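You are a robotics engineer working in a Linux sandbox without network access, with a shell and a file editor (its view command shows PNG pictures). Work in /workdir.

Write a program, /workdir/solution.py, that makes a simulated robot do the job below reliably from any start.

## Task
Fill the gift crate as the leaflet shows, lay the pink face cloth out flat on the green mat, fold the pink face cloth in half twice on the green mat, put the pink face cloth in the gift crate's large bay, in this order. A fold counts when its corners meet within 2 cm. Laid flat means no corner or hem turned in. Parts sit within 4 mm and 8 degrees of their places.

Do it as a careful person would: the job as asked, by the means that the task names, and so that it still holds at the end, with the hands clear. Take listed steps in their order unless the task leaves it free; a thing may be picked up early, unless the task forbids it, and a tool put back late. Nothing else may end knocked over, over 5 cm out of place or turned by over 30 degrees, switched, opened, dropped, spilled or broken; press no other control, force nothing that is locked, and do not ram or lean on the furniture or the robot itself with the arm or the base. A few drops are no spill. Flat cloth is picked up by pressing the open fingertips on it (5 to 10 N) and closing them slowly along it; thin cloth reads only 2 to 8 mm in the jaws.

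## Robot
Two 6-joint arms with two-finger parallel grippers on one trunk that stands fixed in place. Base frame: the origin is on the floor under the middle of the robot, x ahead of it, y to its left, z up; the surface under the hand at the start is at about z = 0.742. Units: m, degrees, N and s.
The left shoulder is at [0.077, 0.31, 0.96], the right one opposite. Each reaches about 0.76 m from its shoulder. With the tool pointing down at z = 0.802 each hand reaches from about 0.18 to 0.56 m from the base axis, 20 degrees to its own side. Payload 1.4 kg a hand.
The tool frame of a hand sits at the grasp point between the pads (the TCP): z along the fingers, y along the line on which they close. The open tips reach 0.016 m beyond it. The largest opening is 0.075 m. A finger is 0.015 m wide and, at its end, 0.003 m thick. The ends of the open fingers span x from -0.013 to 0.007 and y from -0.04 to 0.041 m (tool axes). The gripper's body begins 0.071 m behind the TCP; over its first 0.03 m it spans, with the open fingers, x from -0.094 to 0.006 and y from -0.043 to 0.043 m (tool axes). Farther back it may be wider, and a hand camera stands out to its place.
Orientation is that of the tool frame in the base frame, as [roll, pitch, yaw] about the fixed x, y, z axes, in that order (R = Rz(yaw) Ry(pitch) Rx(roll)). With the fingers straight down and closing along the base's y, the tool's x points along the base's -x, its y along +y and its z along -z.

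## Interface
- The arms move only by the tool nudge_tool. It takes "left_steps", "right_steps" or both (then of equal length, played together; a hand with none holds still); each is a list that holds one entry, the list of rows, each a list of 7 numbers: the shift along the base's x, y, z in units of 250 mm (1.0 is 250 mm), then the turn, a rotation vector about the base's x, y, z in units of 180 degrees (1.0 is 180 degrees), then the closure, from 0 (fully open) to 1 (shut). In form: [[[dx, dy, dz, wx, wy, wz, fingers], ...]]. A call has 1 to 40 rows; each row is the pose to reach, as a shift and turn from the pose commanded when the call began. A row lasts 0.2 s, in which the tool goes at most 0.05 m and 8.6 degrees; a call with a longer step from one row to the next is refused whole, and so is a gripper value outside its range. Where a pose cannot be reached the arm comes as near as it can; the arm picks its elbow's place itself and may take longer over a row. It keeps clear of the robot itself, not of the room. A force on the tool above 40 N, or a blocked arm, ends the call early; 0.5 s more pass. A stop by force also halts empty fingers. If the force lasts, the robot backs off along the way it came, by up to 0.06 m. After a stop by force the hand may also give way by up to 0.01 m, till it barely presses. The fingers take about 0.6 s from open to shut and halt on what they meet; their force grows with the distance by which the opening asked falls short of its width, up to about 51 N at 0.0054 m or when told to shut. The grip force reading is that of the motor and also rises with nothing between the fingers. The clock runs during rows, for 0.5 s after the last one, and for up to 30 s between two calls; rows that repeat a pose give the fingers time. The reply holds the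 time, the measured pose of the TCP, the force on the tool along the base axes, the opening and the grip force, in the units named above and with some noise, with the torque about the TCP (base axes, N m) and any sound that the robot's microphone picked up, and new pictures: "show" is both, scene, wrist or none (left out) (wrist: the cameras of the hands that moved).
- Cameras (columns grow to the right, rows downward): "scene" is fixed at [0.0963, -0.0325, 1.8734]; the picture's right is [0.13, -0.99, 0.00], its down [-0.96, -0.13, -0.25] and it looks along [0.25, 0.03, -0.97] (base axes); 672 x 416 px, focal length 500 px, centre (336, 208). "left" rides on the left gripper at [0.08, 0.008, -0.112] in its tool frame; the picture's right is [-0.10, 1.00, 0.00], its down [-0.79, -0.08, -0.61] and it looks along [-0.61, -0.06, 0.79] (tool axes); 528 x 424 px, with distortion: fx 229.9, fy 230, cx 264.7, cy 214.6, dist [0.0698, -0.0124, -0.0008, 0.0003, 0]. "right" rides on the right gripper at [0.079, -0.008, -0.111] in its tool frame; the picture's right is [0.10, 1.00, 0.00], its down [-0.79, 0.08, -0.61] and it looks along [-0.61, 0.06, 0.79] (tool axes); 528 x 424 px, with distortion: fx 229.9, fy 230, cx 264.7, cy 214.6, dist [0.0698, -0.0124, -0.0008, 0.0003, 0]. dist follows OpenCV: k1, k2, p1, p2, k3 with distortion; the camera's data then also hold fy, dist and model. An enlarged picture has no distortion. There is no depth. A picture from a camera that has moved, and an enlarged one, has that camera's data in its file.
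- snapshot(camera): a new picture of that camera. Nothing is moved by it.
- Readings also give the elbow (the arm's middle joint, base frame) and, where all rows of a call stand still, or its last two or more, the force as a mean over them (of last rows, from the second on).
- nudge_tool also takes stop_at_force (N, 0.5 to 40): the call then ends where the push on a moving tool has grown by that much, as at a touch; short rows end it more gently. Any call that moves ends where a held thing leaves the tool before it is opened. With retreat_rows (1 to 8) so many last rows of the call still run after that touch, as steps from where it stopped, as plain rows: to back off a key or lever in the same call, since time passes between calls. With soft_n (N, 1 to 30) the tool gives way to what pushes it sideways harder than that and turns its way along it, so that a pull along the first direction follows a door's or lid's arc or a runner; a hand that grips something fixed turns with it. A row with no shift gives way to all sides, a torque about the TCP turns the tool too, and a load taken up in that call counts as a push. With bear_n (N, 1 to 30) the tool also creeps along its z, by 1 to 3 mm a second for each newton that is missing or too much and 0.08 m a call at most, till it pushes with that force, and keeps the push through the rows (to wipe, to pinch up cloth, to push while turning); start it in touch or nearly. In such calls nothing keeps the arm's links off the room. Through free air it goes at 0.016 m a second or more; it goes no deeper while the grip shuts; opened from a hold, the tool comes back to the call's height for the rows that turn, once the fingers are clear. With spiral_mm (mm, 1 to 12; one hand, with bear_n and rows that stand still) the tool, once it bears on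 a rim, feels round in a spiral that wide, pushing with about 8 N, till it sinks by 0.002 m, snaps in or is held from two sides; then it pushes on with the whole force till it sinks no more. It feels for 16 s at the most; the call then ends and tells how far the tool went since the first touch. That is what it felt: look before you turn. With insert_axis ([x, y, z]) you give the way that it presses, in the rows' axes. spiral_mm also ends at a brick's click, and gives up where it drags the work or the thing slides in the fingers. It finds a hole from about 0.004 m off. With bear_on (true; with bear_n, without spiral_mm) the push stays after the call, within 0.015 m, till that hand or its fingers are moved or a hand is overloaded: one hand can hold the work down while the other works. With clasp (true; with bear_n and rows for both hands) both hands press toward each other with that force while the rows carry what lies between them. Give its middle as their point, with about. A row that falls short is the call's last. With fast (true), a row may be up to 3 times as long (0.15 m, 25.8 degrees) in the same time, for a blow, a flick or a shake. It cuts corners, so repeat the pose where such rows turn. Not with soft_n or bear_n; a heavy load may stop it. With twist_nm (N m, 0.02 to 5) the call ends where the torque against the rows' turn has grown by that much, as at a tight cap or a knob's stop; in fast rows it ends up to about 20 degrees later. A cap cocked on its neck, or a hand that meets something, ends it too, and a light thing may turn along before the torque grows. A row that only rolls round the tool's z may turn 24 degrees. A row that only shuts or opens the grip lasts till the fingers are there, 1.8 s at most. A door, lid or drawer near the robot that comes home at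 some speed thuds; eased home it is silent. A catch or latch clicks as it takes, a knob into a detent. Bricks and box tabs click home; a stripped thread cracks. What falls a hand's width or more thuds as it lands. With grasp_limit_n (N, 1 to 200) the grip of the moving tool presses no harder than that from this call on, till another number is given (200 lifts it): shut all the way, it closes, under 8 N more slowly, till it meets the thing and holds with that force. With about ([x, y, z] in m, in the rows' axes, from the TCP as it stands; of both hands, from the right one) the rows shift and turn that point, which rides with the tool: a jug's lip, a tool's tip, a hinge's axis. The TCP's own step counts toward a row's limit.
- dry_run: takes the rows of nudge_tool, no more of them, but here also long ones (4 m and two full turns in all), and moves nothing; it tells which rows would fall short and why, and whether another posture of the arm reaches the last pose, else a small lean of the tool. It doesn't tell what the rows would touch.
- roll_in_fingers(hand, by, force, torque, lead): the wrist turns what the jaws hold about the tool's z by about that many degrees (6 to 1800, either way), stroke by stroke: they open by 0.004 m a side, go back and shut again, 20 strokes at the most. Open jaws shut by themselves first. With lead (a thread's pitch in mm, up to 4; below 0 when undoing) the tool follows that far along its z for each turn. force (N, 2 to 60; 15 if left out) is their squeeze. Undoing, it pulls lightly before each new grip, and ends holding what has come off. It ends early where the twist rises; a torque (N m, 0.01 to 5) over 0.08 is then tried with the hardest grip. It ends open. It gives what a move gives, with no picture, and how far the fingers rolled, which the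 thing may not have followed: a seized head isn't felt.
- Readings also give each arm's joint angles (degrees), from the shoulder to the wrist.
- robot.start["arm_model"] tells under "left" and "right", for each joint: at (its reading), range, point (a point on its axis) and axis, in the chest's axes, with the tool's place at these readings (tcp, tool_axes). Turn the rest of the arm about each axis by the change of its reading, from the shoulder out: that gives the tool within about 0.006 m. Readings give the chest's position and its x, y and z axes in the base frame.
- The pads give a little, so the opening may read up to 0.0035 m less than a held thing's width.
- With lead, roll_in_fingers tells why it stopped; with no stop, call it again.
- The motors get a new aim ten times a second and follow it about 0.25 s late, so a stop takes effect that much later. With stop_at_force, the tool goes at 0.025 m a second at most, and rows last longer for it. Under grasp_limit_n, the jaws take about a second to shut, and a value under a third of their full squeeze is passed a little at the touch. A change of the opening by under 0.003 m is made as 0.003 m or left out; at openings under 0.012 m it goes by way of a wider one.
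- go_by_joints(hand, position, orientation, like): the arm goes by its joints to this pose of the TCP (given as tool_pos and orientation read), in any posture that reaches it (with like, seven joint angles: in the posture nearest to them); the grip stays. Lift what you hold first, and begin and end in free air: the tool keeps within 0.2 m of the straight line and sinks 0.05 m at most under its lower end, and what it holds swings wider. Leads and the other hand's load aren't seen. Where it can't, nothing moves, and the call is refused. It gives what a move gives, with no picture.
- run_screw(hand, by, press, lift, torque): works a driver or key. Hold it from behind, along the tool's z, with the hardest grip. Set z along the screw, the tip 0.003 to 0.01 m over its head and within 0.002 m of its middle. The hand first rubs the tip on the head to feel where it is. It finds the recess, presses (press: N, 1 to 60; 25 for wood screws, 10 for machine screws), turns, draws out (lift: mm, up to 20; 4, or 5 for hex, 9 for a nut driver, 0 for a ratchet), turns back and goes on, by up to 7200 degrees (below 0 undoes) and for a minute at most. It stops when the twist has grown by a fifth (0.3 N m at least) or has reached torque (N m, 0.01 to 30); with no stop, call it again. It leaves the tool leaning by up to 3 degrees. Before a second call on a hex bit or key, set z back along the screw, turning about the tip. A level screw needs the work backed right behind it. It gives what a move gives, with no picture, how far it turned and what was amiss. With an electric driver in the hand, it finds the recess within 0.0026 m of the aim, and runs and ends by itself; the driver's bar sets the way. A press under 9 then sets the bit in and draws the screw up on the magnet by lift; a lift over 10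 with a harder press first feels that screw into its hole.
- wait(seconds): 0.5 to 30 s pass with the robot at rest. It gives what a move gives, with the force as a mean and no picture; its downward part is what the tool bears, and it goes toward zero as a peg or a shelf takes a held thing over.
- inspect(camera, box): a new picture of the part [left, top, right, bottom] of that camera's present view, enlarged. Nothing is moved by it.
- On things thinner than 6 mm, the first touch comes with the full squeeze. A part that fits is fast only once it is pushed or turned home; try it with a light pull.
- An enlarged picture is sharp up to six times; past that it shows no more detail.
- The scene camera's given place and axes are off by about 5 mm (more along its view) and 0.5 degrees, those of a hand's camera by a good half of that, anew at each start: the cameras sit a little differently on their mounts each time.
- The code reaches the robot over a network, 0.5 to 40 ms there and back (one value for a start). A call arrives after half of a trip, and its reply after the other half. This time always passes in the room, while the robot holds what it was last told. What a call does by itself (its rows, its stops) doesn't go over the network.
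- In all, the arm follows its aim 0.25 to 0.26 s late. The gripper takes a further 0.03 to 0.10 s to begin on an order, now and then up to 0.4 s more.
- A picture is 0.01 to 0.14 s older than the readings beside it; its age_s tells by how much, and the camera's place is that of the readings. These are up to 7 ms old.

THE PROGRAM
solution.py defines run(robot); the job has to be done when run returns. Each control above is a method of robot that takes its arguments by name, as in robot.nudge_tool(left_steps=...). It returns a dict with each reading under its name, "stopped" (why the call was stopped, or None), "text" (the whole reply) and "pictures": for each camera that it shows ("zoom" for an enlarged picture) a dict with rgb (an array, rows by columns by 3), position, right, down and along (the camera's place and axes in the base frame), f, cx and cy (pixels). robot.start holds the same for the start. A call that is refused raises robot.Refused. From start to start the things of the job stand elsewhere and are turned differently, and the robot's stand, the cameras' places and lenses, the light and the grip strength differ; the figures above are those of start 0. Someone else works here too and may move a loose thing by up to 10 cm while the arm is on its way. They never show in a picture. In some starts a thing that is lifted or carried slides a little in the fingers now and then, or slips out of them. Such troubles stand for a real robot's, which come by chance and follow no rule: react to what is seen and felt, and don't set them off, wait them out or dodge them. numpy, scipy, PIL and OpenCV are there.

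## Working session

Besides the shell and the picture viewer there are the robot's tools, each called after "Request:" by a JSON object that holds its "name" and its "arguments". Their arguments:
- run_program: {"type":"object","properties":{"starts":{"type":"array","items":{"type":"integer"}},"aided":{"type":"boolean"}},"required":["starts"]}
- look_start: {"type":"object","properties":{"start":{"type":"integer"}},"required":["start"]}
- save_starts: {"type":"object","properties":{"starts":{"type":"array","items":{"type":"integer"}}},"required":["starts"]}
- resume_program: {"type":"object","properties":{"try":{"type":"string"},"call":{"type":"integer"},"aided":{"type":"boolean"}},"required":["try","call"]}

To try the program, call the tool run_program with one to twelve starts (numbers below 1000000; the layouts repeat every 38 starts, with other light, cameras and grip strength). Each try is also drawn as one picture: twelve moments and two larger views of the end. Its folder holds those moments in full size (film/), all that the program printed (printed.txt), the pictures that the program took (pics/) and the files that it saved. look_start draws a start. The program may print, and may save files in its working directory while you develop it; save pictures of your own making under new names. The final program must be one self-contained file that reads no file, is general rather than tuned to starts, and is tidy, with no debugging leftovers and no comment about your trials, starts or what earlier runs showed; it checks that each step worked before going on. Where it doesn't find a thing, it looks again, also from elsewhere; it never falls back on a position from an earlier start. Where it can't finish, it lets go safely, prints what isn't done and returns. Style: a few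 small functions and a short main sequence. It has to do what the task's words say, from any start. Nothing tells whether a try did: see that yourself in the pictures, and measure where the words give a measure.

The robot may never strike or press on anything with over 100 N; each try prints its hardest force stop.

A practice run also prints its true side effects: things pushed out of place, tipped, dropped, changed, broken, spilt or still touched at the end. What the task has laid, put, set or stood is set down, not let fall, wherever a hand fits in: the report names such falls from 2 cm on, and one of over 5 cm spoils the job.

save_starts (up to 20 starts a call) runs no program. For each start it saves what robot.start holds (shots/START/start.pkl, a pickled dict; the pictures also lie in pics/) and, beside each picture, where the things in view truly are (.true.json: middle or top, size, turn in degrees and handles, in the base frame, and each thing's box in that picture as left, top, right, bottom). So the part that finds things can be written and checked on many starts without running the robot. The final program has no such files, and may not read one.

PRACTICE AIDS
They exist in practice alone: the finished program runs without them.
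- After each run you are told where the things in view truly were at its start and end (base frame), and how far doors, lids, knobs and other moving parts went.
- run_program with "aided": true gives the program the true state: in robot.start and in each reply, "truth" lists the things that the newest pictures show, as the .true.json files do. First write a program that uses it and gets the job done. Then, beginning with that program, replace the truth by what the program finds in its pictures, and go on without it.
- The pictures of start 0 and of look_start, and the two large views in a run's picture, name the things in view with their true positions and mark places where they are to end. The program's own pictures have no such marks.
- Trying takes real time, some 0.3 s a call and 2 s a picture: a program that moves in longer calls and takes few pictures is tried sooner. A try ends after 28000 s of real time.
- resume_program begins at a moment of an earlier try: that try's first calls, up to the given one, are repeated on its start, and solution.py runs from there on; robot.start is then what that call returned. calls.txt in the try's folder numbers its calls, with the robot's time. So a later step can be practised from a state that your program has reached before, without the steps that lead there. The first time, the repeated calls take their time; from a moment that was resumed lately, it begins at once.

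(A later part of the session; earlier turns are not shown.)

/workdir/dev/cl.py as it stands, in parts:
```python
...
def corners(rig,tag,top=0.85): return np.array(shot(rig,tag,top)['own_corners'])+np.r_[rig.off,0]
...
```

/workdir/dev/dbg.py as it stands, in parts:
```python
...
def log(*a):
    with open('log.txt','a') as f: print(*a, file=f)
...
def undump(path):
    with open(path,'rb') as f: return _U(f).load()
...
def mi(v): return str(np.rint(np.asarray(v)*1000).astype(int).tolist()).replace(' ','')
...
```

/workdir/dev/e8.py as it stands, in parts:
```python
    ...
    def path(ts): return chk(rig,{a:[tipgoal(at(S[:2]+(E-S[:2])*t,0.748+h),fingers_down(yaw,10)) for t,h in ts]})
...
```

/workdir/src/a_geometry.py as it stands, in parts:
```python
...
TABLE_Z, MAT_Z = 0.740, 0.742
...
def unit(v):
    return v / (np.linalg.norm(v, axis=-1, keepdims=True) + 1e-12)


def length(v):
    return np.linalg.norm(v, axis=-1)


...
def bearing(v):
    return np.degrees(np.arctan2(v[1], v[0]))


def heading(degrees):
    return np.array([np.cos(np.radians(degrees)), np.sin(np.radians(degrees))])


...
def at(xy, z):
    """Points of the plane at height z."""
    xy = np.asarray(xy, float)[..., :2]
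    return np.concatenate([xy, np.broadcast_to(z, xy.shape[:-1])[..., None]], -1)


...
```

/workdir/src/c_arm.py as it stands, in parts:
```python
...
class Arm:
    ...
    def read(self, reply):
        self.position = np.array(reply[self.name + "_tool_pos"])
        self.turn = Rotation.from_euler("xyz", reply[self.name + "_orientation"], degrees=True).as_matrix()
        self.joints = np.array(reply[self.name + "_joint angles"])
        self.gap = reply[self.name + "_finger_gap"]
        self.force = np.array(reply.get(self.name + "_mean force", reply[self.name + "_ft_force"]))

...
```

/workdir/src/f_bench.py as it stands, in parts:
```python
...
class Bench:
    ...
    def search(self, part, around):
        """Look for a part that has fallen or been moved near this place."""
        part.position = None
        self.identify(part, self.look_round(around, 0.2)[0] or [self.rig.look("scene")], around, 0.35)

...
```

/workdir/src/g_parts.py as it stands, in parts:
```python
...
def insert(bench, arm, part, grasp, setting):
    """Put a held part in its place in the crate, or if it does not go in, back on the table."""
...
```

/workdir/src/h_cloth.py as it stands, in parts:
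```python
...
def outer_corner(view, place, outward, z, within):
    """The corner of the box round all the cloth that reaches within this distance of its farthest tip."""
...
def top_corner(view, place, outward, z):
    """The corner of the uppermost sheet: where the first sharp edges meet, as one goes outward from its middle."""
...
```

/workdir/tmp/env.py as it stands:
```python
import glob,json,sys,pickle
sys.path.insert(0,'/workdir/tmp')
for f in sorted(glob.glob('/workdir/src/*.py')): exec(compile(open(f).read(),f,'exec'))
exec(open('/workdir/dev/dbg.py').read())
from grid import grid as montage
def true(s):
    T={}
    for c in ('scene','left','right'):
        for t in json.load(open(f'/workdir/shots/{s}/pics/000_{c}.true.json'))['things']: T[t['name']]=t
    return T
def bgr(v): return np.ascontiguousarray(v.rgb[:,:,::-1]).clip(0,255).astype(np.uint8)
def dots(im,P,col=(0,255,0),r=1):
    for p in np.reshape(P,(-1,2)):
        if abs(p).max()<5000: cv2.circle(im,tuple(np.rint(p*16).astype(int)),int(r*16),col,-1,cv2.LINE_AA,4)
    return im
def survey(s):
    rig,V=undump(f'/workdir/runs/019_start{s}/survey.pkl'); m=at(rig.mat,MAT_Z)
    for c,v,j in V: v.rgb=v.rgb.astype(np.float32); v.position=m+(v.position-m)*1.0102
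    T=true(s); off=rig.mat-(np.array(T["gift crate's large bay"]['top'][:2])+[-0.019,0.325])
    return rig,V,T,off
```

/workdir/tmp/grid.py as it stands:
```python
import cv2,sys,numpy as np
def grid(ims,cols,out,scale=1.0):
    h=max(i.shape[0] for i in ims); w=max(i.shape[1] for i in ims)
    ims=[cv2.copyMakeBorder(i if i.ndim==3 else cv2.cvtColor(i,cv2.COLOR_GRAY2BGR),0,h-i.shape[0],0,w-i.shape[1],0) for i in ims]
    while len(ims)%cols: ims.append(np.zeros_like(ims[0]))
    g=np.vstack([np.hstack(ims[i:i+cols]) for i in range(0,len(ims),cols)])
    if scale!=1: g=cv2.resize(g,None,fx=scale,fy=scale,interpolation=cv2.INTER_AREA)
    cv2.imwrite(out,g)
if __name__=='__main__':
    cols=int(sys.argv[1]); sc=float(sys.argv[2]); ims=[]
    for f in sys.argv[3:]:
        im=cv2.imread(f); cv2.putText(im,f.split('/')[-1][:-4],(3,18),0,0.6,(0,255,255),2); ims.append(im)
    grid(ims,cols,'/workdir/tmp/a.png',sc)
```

```bash
cd /workdir; sed -i 's/grid.py 6 0.9/grid.py ${1:-6} 0.9/' tmp/P; tmp/P 5
```

```text
 first  c1[265,-185,3] 2[6,-8,5] 3[2,-8,10] 0[3,-2,18] top 0.774 MAX 10 roll 0 gap 75.0
CARRY relay [10,0] {}
 pinch  c1[267,-183,4] 2[8,0,6] 3[7,-2,12] 0[12,4,17] top 0.775 MAX 13 roll -0 gap 10.0
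 up     c1[267,-191,3] 2[6,55,27] 3[3,42,43] 0[13,41,64] top 0.824 MAX 55 roll 0 gap 9.9
  CARRY moved [6,-2,10]
 laid   c1[266,-193,3] 2[10,33,5] 3[7,12,7] 0[17,13,25] top 0.785 MAX 34 roll -1 gap 9.9
 open   c1[265,-193,3] 2[12,33,6] 3[10,7,7] 0[11,14,23] top 0.783 MAX 35 roll -1 gap 45.4
 end    c1[265,-193,3] 2[12,32,6] 3[10,6,6] 0[8,11,24] top 0.785 MAX 34 roll 0 gap 45.4
CARRY relay [-10,8] {}
 pinch  c1[270,-186,3] 2[9,36,5] 3[8,8,6] 0[9,15,13] top 0.781 MAX 37 roll 0 gap 12.4
 up     c1[267,-194,3] 2[13,75,54] 3[11,52,43] 0[14,54,58] top 0.83 MAX 76 roll 1 gap 12.0
  CARRY moved [-16,7,11]
 laid   c1[259,-202,3] 2[3,60,16] 3[1,36,7] 0[4,39,20] top 0.791 MAX 60 roll -0 gap 11.8
 open   c1[259,-202,3] 2[3,59,6] 3[1,32,6] 0[1,36,19] top 0.791 MAX 59 roll -0 gap 45.3
 end    c1[259,-202,3] 2[0,55,6] 3[-2,32,6] 0[0,29,25] top 0.796 MAX 55 roll 0 gap 45.3
CARRY relay [0,-8] {}
 pinch  c1[259,-191,3] 2[2,48,9] 3[5,23,6] 0[16,24,18] top 0.781 MAX 48 roll -0 gap 13.0
 up     c1[259,-199,3] 2[5,89,59] 3[6,69,44] 0[16,65,60] top 0.831 MAX 89 roll 1 gap 12.7
  CARRY moved [-4,-11,10]
 laid   c1[255,-207,3] 2[2,55,20] 3[2,34,7] 0[13,31,21] top 0.79 MAX 55 roll -1 gap 12.6
 open   c1[253,-206,3] 2[4,53,7] 3[1,28,6] 0[4,25,21] top 0.788 MAX 53 roll -1 gap 44.5
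 end    c1[253,-206,3] 2[3,50,6] 3[1,27,6] 0[4,21,28] top 0.791 MAX 50 roll -1 gap 44.5
CARRY unfold {}
 pinch  c1[254,-199,3] 2[3,46,5] 3[8,24,6] 0[17,22,19] top 0.783 MAX 46 roll 1 gap 13.5
 up     c1[282,-152,3] 2[-23,100,76] 3[-19,80,67] 0[-11,75,82] top 0.852 MAX 103 roll 0 gap 13.3
 laid   c1[282,-113,11] 2[-17,146,12] 3[-22,138,18] 0[-13,136,36] top 0.82 MAX 147 roll -21 gap 12.9
 open   c1[284,-115,10] 2[-30,169,22] 3[-16,245,25] 0[-15,249,19] top 0.793 MAX 249 roll -12 gap 50.4
 end    c1[284,-115,10] 2[-30,169,22] 3[-16,245,25] 0[-15,249,19] top 0.793 MAX 249 roll -12 gap 50.4
```

View /workdir/tmp/a.png

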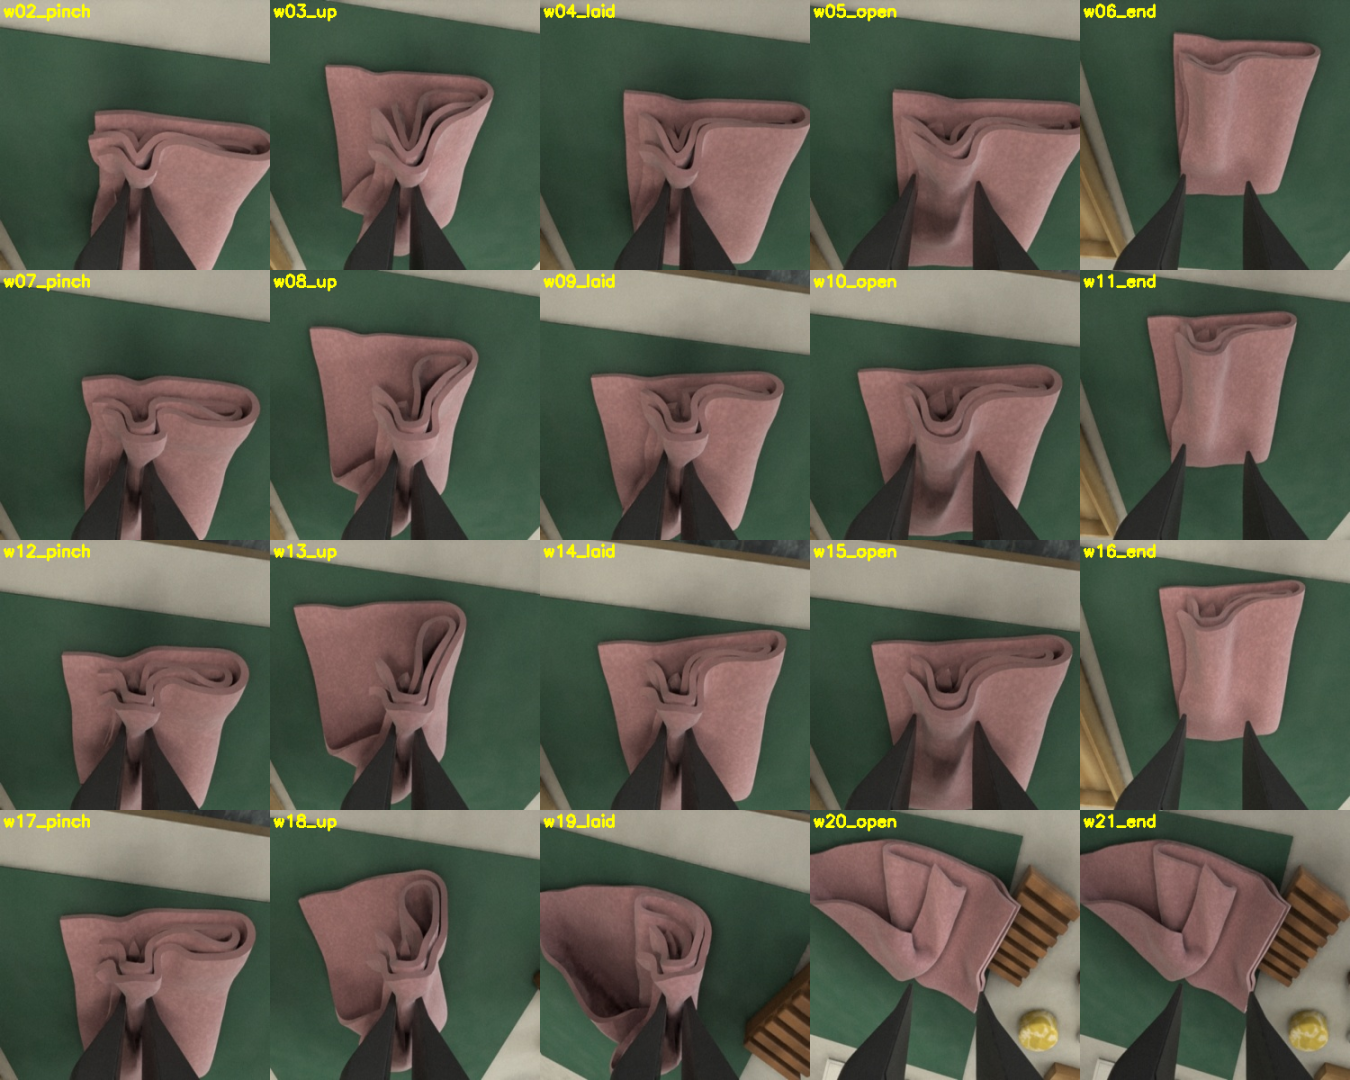

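```bash
cd /workdir
cat > tmp/f4.py <<'E'
import sys; sys.path.insert(0,'tmp')
from env import *
import re,ast
R=[]
for d in sorted(glob.glob('/workdir/runs/039_*')+glob.glob('/workdir/runs/04[12]_*')):
    L=open(d+'/log.txt').read().split('\n'); 
    i=next((i for i,l in enumerate(L) if 'film fold2' in l),None)
    if i is None: continue
    g=lambda l,k:np.array(ast.literal_eval(re.search(k+r'(\[.*?\])',l)[1]))
    back=lambda p:next(L[j] for j in range(i,0,-1) if L[j].startswith(p))
    post=next(j for j in range(i,len(L)) if 'CLOTH' in L[j]); pre=next(j for j in range(i,0,-1) if 'CLOTH' in L[j])
    if abs(g(L[pre],' 30')).max()>40: continue
    rig,(bench,cloth)=undump(d+'/'+back('STATE').split()[1]+'.pkl'); right,left=cloth.stacks
    out=unit(left.corners[0,:2]-right.corners[0,:2]); b=unit(left.middle-right.middle)
    touch=g(back(' touch'),' ')[:2]/1000; sh=g(back(' shut'),' ')[:2]/1000; gap=float(re.findall(r'gap([\d.]+)',back(' shut'))[0])/1000
    held=touch-0.023*out-left.middle; last=right.middle+held+(-0.003-2*held@b)*b+g(back(' slid'),' ')/1000
    got=g(back(' draw'),' ')[:2]/1000
    A,B,C=g(L[post],' 30'),g(L[post],' 21'),g(L[post],' 01'); mid=C+A/2-B/2
    inner=(sh-gap/2*out)-(touch-0.023*out)
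    R.append([back(' shut').split()[1]=='l',*((got-last)*1000),*(inner*1000),held@b*1000,*mid,g(back(' touch'),' ')[2],gap*1000,bearing(b)-90])
    print(d[14:],back(' shut').split()[1],'trail',mi(got-last),'inner moved',mi(inner),'held',mi(held),'mid',mid,'z',g(back(' touch'),' ')[2],f'gap {gap*1000:.1f} yaw {bearing(b)-90:.0f}')
R=np.array(R,float); print(np.corrcoef(R.T)[6:8].round(2))
E
python3 tmp/f4.py | sed 's/\[ */[/g; s/  */ /g; s/\. / /g; s/\.\]/]/g; s/_start/_/'
```

```text
039_1 l trail [3,1] inner moved [1,0] held [44,-30] mid [4 12.5] z 747 gap 6.8 yaw 6
039_13 l trail [3,3] inner moved [1,0] held [37,-37] mid [7.5 0 ] z 747 gap 6.9 yaw -5
039_14 r trail [5,1] inner moved [3,4] held [41,-37] mid [6 3] z 750 gap 8.4 yaw 1
039_17 r trail [1,0] inner moved [2,7] held [44,-37] mid [4 -10.5] z 750 gap 6.8 yaw -1
039_2 r trail [0,0] inner moved [1,4] held [48,-37] mid [3 5] z 749 gap 8.6 yaw 5
039_23 r trail [4,0] inner moved [2,5] held [41,-34] mid [-3.5 2 ] z 749 gap 8.4 yaw 0
039_33 r trail [4,-1] inner moved [2,4] held [38,-36] mid [-4.5 2.5] z 748 gap 9.0 yaw -4
039_5 r trail [1,0] inner moved [1,4] held [41,-33] mid [-3 3] z 750 gap 7.6 yaw -1
041_0 r trail [-1,-2] inner moved [2,5] held [46,-33] mid [0 2.5] z 748 gap 6.4 yaw 1
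041_11 r trail [5,-2] inner moved [0,5] held [44,-35] mid [-1.5 3.5] z 749 gap 7.1 yaw 0
041_14 r trail [5,-2] inner moved [1,2] held [42,-38] mid [5.5 6 ] z 750 gap 9.0 yaw -2
041_18 l trail [1,2] inner moved [2,0] held [44,-31] mid [5.5 6 ] z 747 gap 8.4 yaw 2
041_20 r trail [5,0] inner moved [1,6] held [39,-37] mid [-8 5] z 749 gap 6.5 yaw -3
041_4 r trail [0,2] inner moved [2,5] held [41,-38] mid [2.5 1 ] z 749 gap 8.8 yaw -2
041_5 r trail [0,-1] inner moved [0,3] held [43,-34] mid [-2 0.5] z 750 gap 9.2 yaw -1
041_6 l trail [6,-2] inner moved [0,3] held [41,-36] mid [8.5 -2 ] z 747 gap 6.8 yaw -3
041_7 l trail [1,7] inner moved [2,0] held [46,-38] mid [4 10] z 748 gap 6.1 yaw -1
041_9 l trail [2,-1] inner moved [0,-2] held [46,-31] mid [1.5 5.5] z 747 gap 7.7 yaw 3
042_0 r trail [2,-2] inner moved [2,2] held [48,-34] mid [9.5 9 ] z 749 gap 9.0 yaw 0
042_11 r trail [5,-3] inner moved [0,5] held [39,-33] mid [-10 9.5] z 749 gap 8.6 yaw -1
042_12 r trail [9,1] inner moved [3,4] held [43,-30] mid [2 2] z 748 gap 6.1 yaw 4
042_14 l trail [0,8] inner moved [3,-1] held [43,-38] mid [7.5 2 ] z 746 gap 5.9 yaw -2
042_15 l trail [1,1] inner moved [-1,1] held [45,-35] mid [6.5 16.5] z 747 gap 8.8 yaw 2
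042_19 r trail [1,1] inner moved [2,12] held [44,-43] mid [-5 -16] z 753 gap 7.4 yaw -3
042_20 r trail [1,0] inner moved [1,6] held [51,-29] mid [1.5 12 ] z 751 gap 6.5 yaw 1
042_21 r trail [4,-1] inner moved [1,3] held [44,-40] mid [10.5 0 ] z 749 gap 9.1 yaw -3
042_3 r trail [6,0] inner moved [0,6] held [47,-34] mid [8 2] z 749 gap 5.9 yaw 2
042_5 r trail [1,-1] inner moved [0,6] held [43,-36] mid [-0.5 -1 ] z 750 gap 6.7 yaw -1
042_6 l trail [2,-1] inner moved [1,0] held [44,-40] mid [7.5 8.5] z 746 gap 9.9 yaw 0
[[0.45 0.02 0.26 0.02 -0.51 -0.24 1 0.14 -0.42 0.03 0.12]
 [0.33 0.04 0.04 -0.25 -0.61 0.29 0.14 1 -0.46 0.18 0.43]]
```

```bash
cd /workdir && cat > tmp/f5.py <<'E'
import sys; sys.path.insert(0,'tmp')
from env import *
import re,ast
R=[]
for d in sorted(glob.glob('/workdir/runs/039_*')+glob.glob('/workdir/runs/04[12]_*')):
  L=open(d+'/log.txt').read().split('\n'); 
  for i in [i for i,l in enumerate(L) if 'film fold2' in l]:
    g=lambda l,k:np.array(ast.literal_eval(re.search(k+r'(\[.*?\])',l)[1]))
    back=lambda p:next(L[j] for j in range(i,0,-1) if L[j].startswith(p))
    k=next((L[j] for j in range(i,min(i+8,len(L))) if 'STACK 4' in L[j]),None)
    if not k: continue
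    rig,(bench,cloth)=undump(d+'/'+back('STATE').split()[1]+'.pkl'); prior=cloth.stacks[0].corners[:,:2]+g(back(' slid'),' ')/1000
    place,outward,layers,offm,V,m=undump(d+f'/k{int(k.split()[0]):03d}.pkl')
    for v in V: v.rgb=v.rgb.astype(np.float32)
    low=MAT_Z+0.003; high=low+0.026; m=m[np.argsort(m[:,2])]
    top=top_corner(V[0],place,outward,high); bot=outer_corner(V[-1],place,outward,low,0.0015); box=outer_corner(V[0], place, outward, (low + high) / 2, 0.012) - 0.002 * heading(outward)
    sp=lambda *P:length(np.array(P)[:,None]-np.array(P)).max()*1000
    R.append([sp(*m[:,:2]),sp(bot,top,box),sp(*prior,top,box),sp(*prior,bot,top,box),sp(prior.mean(0),bot,top,box),sp(bot,bot+prior[1]-prior[0],top,box)])
    print(d[14:].replace('_start','_'),np.round(R[-1]).astype(int),'pri',mi(prior[0]-m[0,:2]),mi(prior[1]-m[1,:2]),'bot',mi(bot-m[0,:2]),'top',mi(top-m[3,:2]),'c',*[mi(p-m[0,:2]) for p in m[1:,:2]])
R=np.array(R); E=R[:,1:]-R[:,:1]; print(E.mean(0).round(1),E.std(0).round(1),E.min(0).round(1))
E
python3 tmp/f5.py | sed 's/\[ */[/g; s/  */ /g' | sort -t[ -k2 -n | tail -32
```

```text
042_5 [10 7 14 14 7 14] pri [-1,2] [4,2] bot [1,0] top [-2,1] c [6,-8] [2,-8] [3,-2]
039_13 [11 12 12 12 12 12] pri [-4,4] [2,4] bot [-3,3] top [-2,4] c [4,-4] [9,-7] [10,3]
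039_2 [11 13 15 15 13 17] pri [3,-1] [9,-3] bot [4,-3] top [3,-2] c [5,-2] [8,-1] [3,9]
039_33 [11 8 11 11 8 13] pri [-2,1] [0,1] bot [0,0] top [0,1] c [6,-2] [-1,-2] [-2,5]
041_2 [11 10 12 12 10 12] pri [5,-1] [5,-2] bot [5,-3] top [3,-4] c [11,-3] [7,-2] [8,6]
039_1 [12 9 10 10 9 14] pri [0,5] [-2,1] bot [1,1] top [0,0] c [10,-2] [11,-1] [2,7]
041_4 [12 14 14 14 14 14] pri [0,2] [7,0] bot [1,1] top [0,2] c [-2,0] [3,-5] [0,7]
041_6 [13 10 10 10 10 10] pri [-5,4] [0,3] bot [-3,2] top [-4,5] c [-1,-3] [10,-8] [6,1]
042_3 [13 12 13 13 12 12] pri [-1,2] [3,1] bot [0,0] top [-1,1] c [6,-2] [10,-2] [12,4]
039_5 [14 12 14 14 12 18] pri [-1,4] [3,4] bot [0,0] top [-1,0] c [5,-6] [2,-6] [-3,6]
041_14 [14 16 16 16 16 16] pri [-1,1] [4,0] bot [0,0] top [-1,1] c [2,-3] [5,-1] [8,10]
041_18 [14 14 17 17 14 17] pri [0,0] [6,-1] bot [0,0] top [0,1] c [10,-4] [9,-3] [13,4]
042_14 [14 15 15 15 15 15] pri [0,2] [6,1] bot [0,-1] top [-1,2] c [0,-1] [4,-4] [11,7]
039_13 [16 10 21 21 12 21] pri [-4,12] [1,11] bot [-3,4] top [-3,4] c [16,-3] [9,0] [9,4]
039_17 [16 16 17 17 16 16] pri [1,1] [6,1] bot [1,-1] top [0,2] c [2,-2] [4,-15] [6,-8]
039_2 [16 10 14 14 10 16] pri [4,0] [2,-2] bot [5,-3] top [3,-5] c [12,-3] [11,1] [0,8]
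039_23 [16 14 20 20 14 20] pri [0,0] [4,0] bot [1,0] top [0,1] c [14,-8] [12,-3] [9,3]
039_33 [16 10 12 12 10 12] pri [2,3] [3,2] bot [1,0] top [0,0] c [10,-4] [14,-7] [5,5]
039_1 [17 18 24 24 18 24] pri [0,10] [12,7] bot [1,1] top [-1,2] c [11,-1] [9,10] [10,14]
041_7 [17 22 22 22 22 22] pri [-2,2] [2,1] bot [1,1] top [-1,5] c [1,-3] [1,4] [8,13]
042_21 [17 16 16 16 16 16] pri [-2,5] [-1,4] bot [-3,4] top [-4,5] c [-3,0] [12,-7] [6,7]
041_18 [18 21 21 21 21 22] pri [-1,0] [3,-1] bot [1,-3] top [0,2] c [1,-5] [2,-4] [10,11]
042_6 [18 19 19 19 19 19] pri [-4,4] [9,1] bot [-4,4] top [-3,4] c [-3,5] [6,5] [6,17]
039_14 [19 18 23 23 18 23] pri [2,8] [6,6] bot [1,0] top [0,0] c [18,-3] [14,7] [12,15]
039_14 [21 17 17 17 17 17] pri [-1,1] [4,1] bot [-1,-1] top [-1,2] c [2,-1] [14,-5] [0,10]
041_20 [21 16 23 23 17 16] pri [-2,1] [3,1] bot [-11,5] top [-1,2] c [4,-9] [-15,1] [3,0]
042_20 [21 23 24 24 23 28] pri [-2,3] [10,0] bot [0,-1] top [-1,0] c [8,-8] [3,3] [8,13]
039_17 [22 19 26 26 19 26] pri [0,4] [5,4] bot [1,0] top [-1,2] c [21,-1] [20,8] [11,14]
042_0 [24 26 26 26 26 26] pri [-1,1] [2,1] bot [0,-1] top [-2,3] c [4,-4] [5,-1] [18,15]
042_11 [24 18 23 23 18 27] pri [-4,1] [0,1] bot [0,0] top [-1,-1] c [5,-6] [-6,0] [-9,13]
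042_19 [24 16 29 29 28 22] pri [-2,5] [6,26] bot [2,-21] top [0,-1] c [0,-22] [2,2] [-8,-8]
042_15 [30 31 31 31 31 32] pri [-2,1] [3,0] bot [-4,0] top [2,1] c [-6,-3] [-4,8] [11,22]
```

```bash
cd /workdir && python3 - <<'E'
import sys; sys.path.insert(0,'tmp')
from env import *
E={}
for f in sorted(glob.glob('runs/039*/k*.pkl')+glob.glob('runs/04[12]*/k*.pkl')):
    place,outward,layers,offm,V,m=undump(f)
    if offm>0: continue
    for v in V: v.rgb=v.rgb.astype(np.float32)
    low=MAT_Z+0.003; high=low+0.0065*layers; m=m[np.argsort(m[:,2])]
    top=top_corner(V[0],place,outward,high); bot=outer_corner(V[-1],place,outward,low,0.0015)
    E.setdefault((layers,int(np.sign(outward))),[]).append([*(top-m[-1,:2]),*(bot-m[0,:2]),*((top-bot)-(m[-1,:2]-m[0,:2])),m[-1,2]-MAT_Z,*(unit(at(place,low)-V[0].position)/10),*(unit(at(place,low)-V[-1].position)/10)])
for k,e in E.items():
    e=np.array(e)*1000; print(k,len(e),'\n med',np.median(e,0).round(1),'\n mad',(1.48*np.median(abs(e-np.median(e,0)),0)).round(1),'\n sd ',e.std(0).round(1))
    if k==(2,-1): print(e[:,[4,5,6,7,8]].round(0).astype(int).T)
E
```

```text
(4, -1) 39 
 med [  -0.7    1.3    0.4    0.    -0.9    1.    26.    -1.2   -2.7 -100.    36.9   44.1  -83.5] 
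 mad [0.8 1.4 1.1 0.9 0.9 1.2 3.  0.9 0.7 0.  8.2 8.4 1.1] 
 sd  [1.7 2.3 2.8 3.8 2.1 3.4 3.4 0.9 0.7 0.  9.7 9.3 7.4]
(2, -1) 38 
 med [  1.7  -0.9   0.2   0.2   1.5  -1.4  17.   -1.9  -2.5 -99.9  36.9  42.6 -83.5] 
 mad [0.9 0.7 0.7 0.7 0.9 1.1 1.5 0.7 0.9 0.  7.7 6.9 1.2] 
 sd  [2.4 1.6 1.8 1.7 2.5 1.1 1.3 0.9 0.8 0.  9.4 9.3 7.1]
[[ 8 -3  4  2  3  1  1  1  2 -1  1  0 -2 -1  1  2  1  3  2  1  0  2  2  2  2  0  1  1  1  1  3  2  1  8  0  2  2 10]
 [-4 -5 -1 -2  0 -2  0 -1 -2 -2 -1 -1 -1  0 -1 -1 -2 -1  0 -2 -2 -1 -2 -1 -2 -2 -2  0 -1 -3 -1 -1 -3 -3 -1 -2  0 -3]
 [19 15 17 18 16 20 18 18 17 15 18 20 17 17 17 16 17 17 16 20 15 17 18 17 17 18 17 16 17 18 18 17 18 18 16 17 17 20]
 [-2 -2 -3 -2  0  0 -3 -3 -1 -1 -2 -2 -3 -3 -2 -1 -2  0 -2 -2 -2 -1 -1 -2 -2 -3 -2 -1 -2 -2  0  0 -4 -2 -2 -2 -2 -2]
 [-2 -3 -4 -4 -3 -3 -2 -3 -2 -2 -3 -3 -2 -3 -3 -2 -2 -2 -3 -3 -2 -1 -2 -2 -6 -2 -3 -2 -2 -3 -2 -3 -3 -2 -2 -1 -2 -3]]
(2, 1) 37 
 med [  1.9   3.    0.7  -0.7   0.8   3.3  18.   -1.3   2.9 -99.9  37.3 -41.1 -83.6] 
 mad [2.2 1.7 0.9 0.8 1.9 1.3 3.  1.1 0.9 0.  3.5 4.5 0.7] 
 sd  [5.2 3.  1.9 2.5 4.8 3.3 3.5 1.3 1.  0.1 7.5 6.3 5.6]
```

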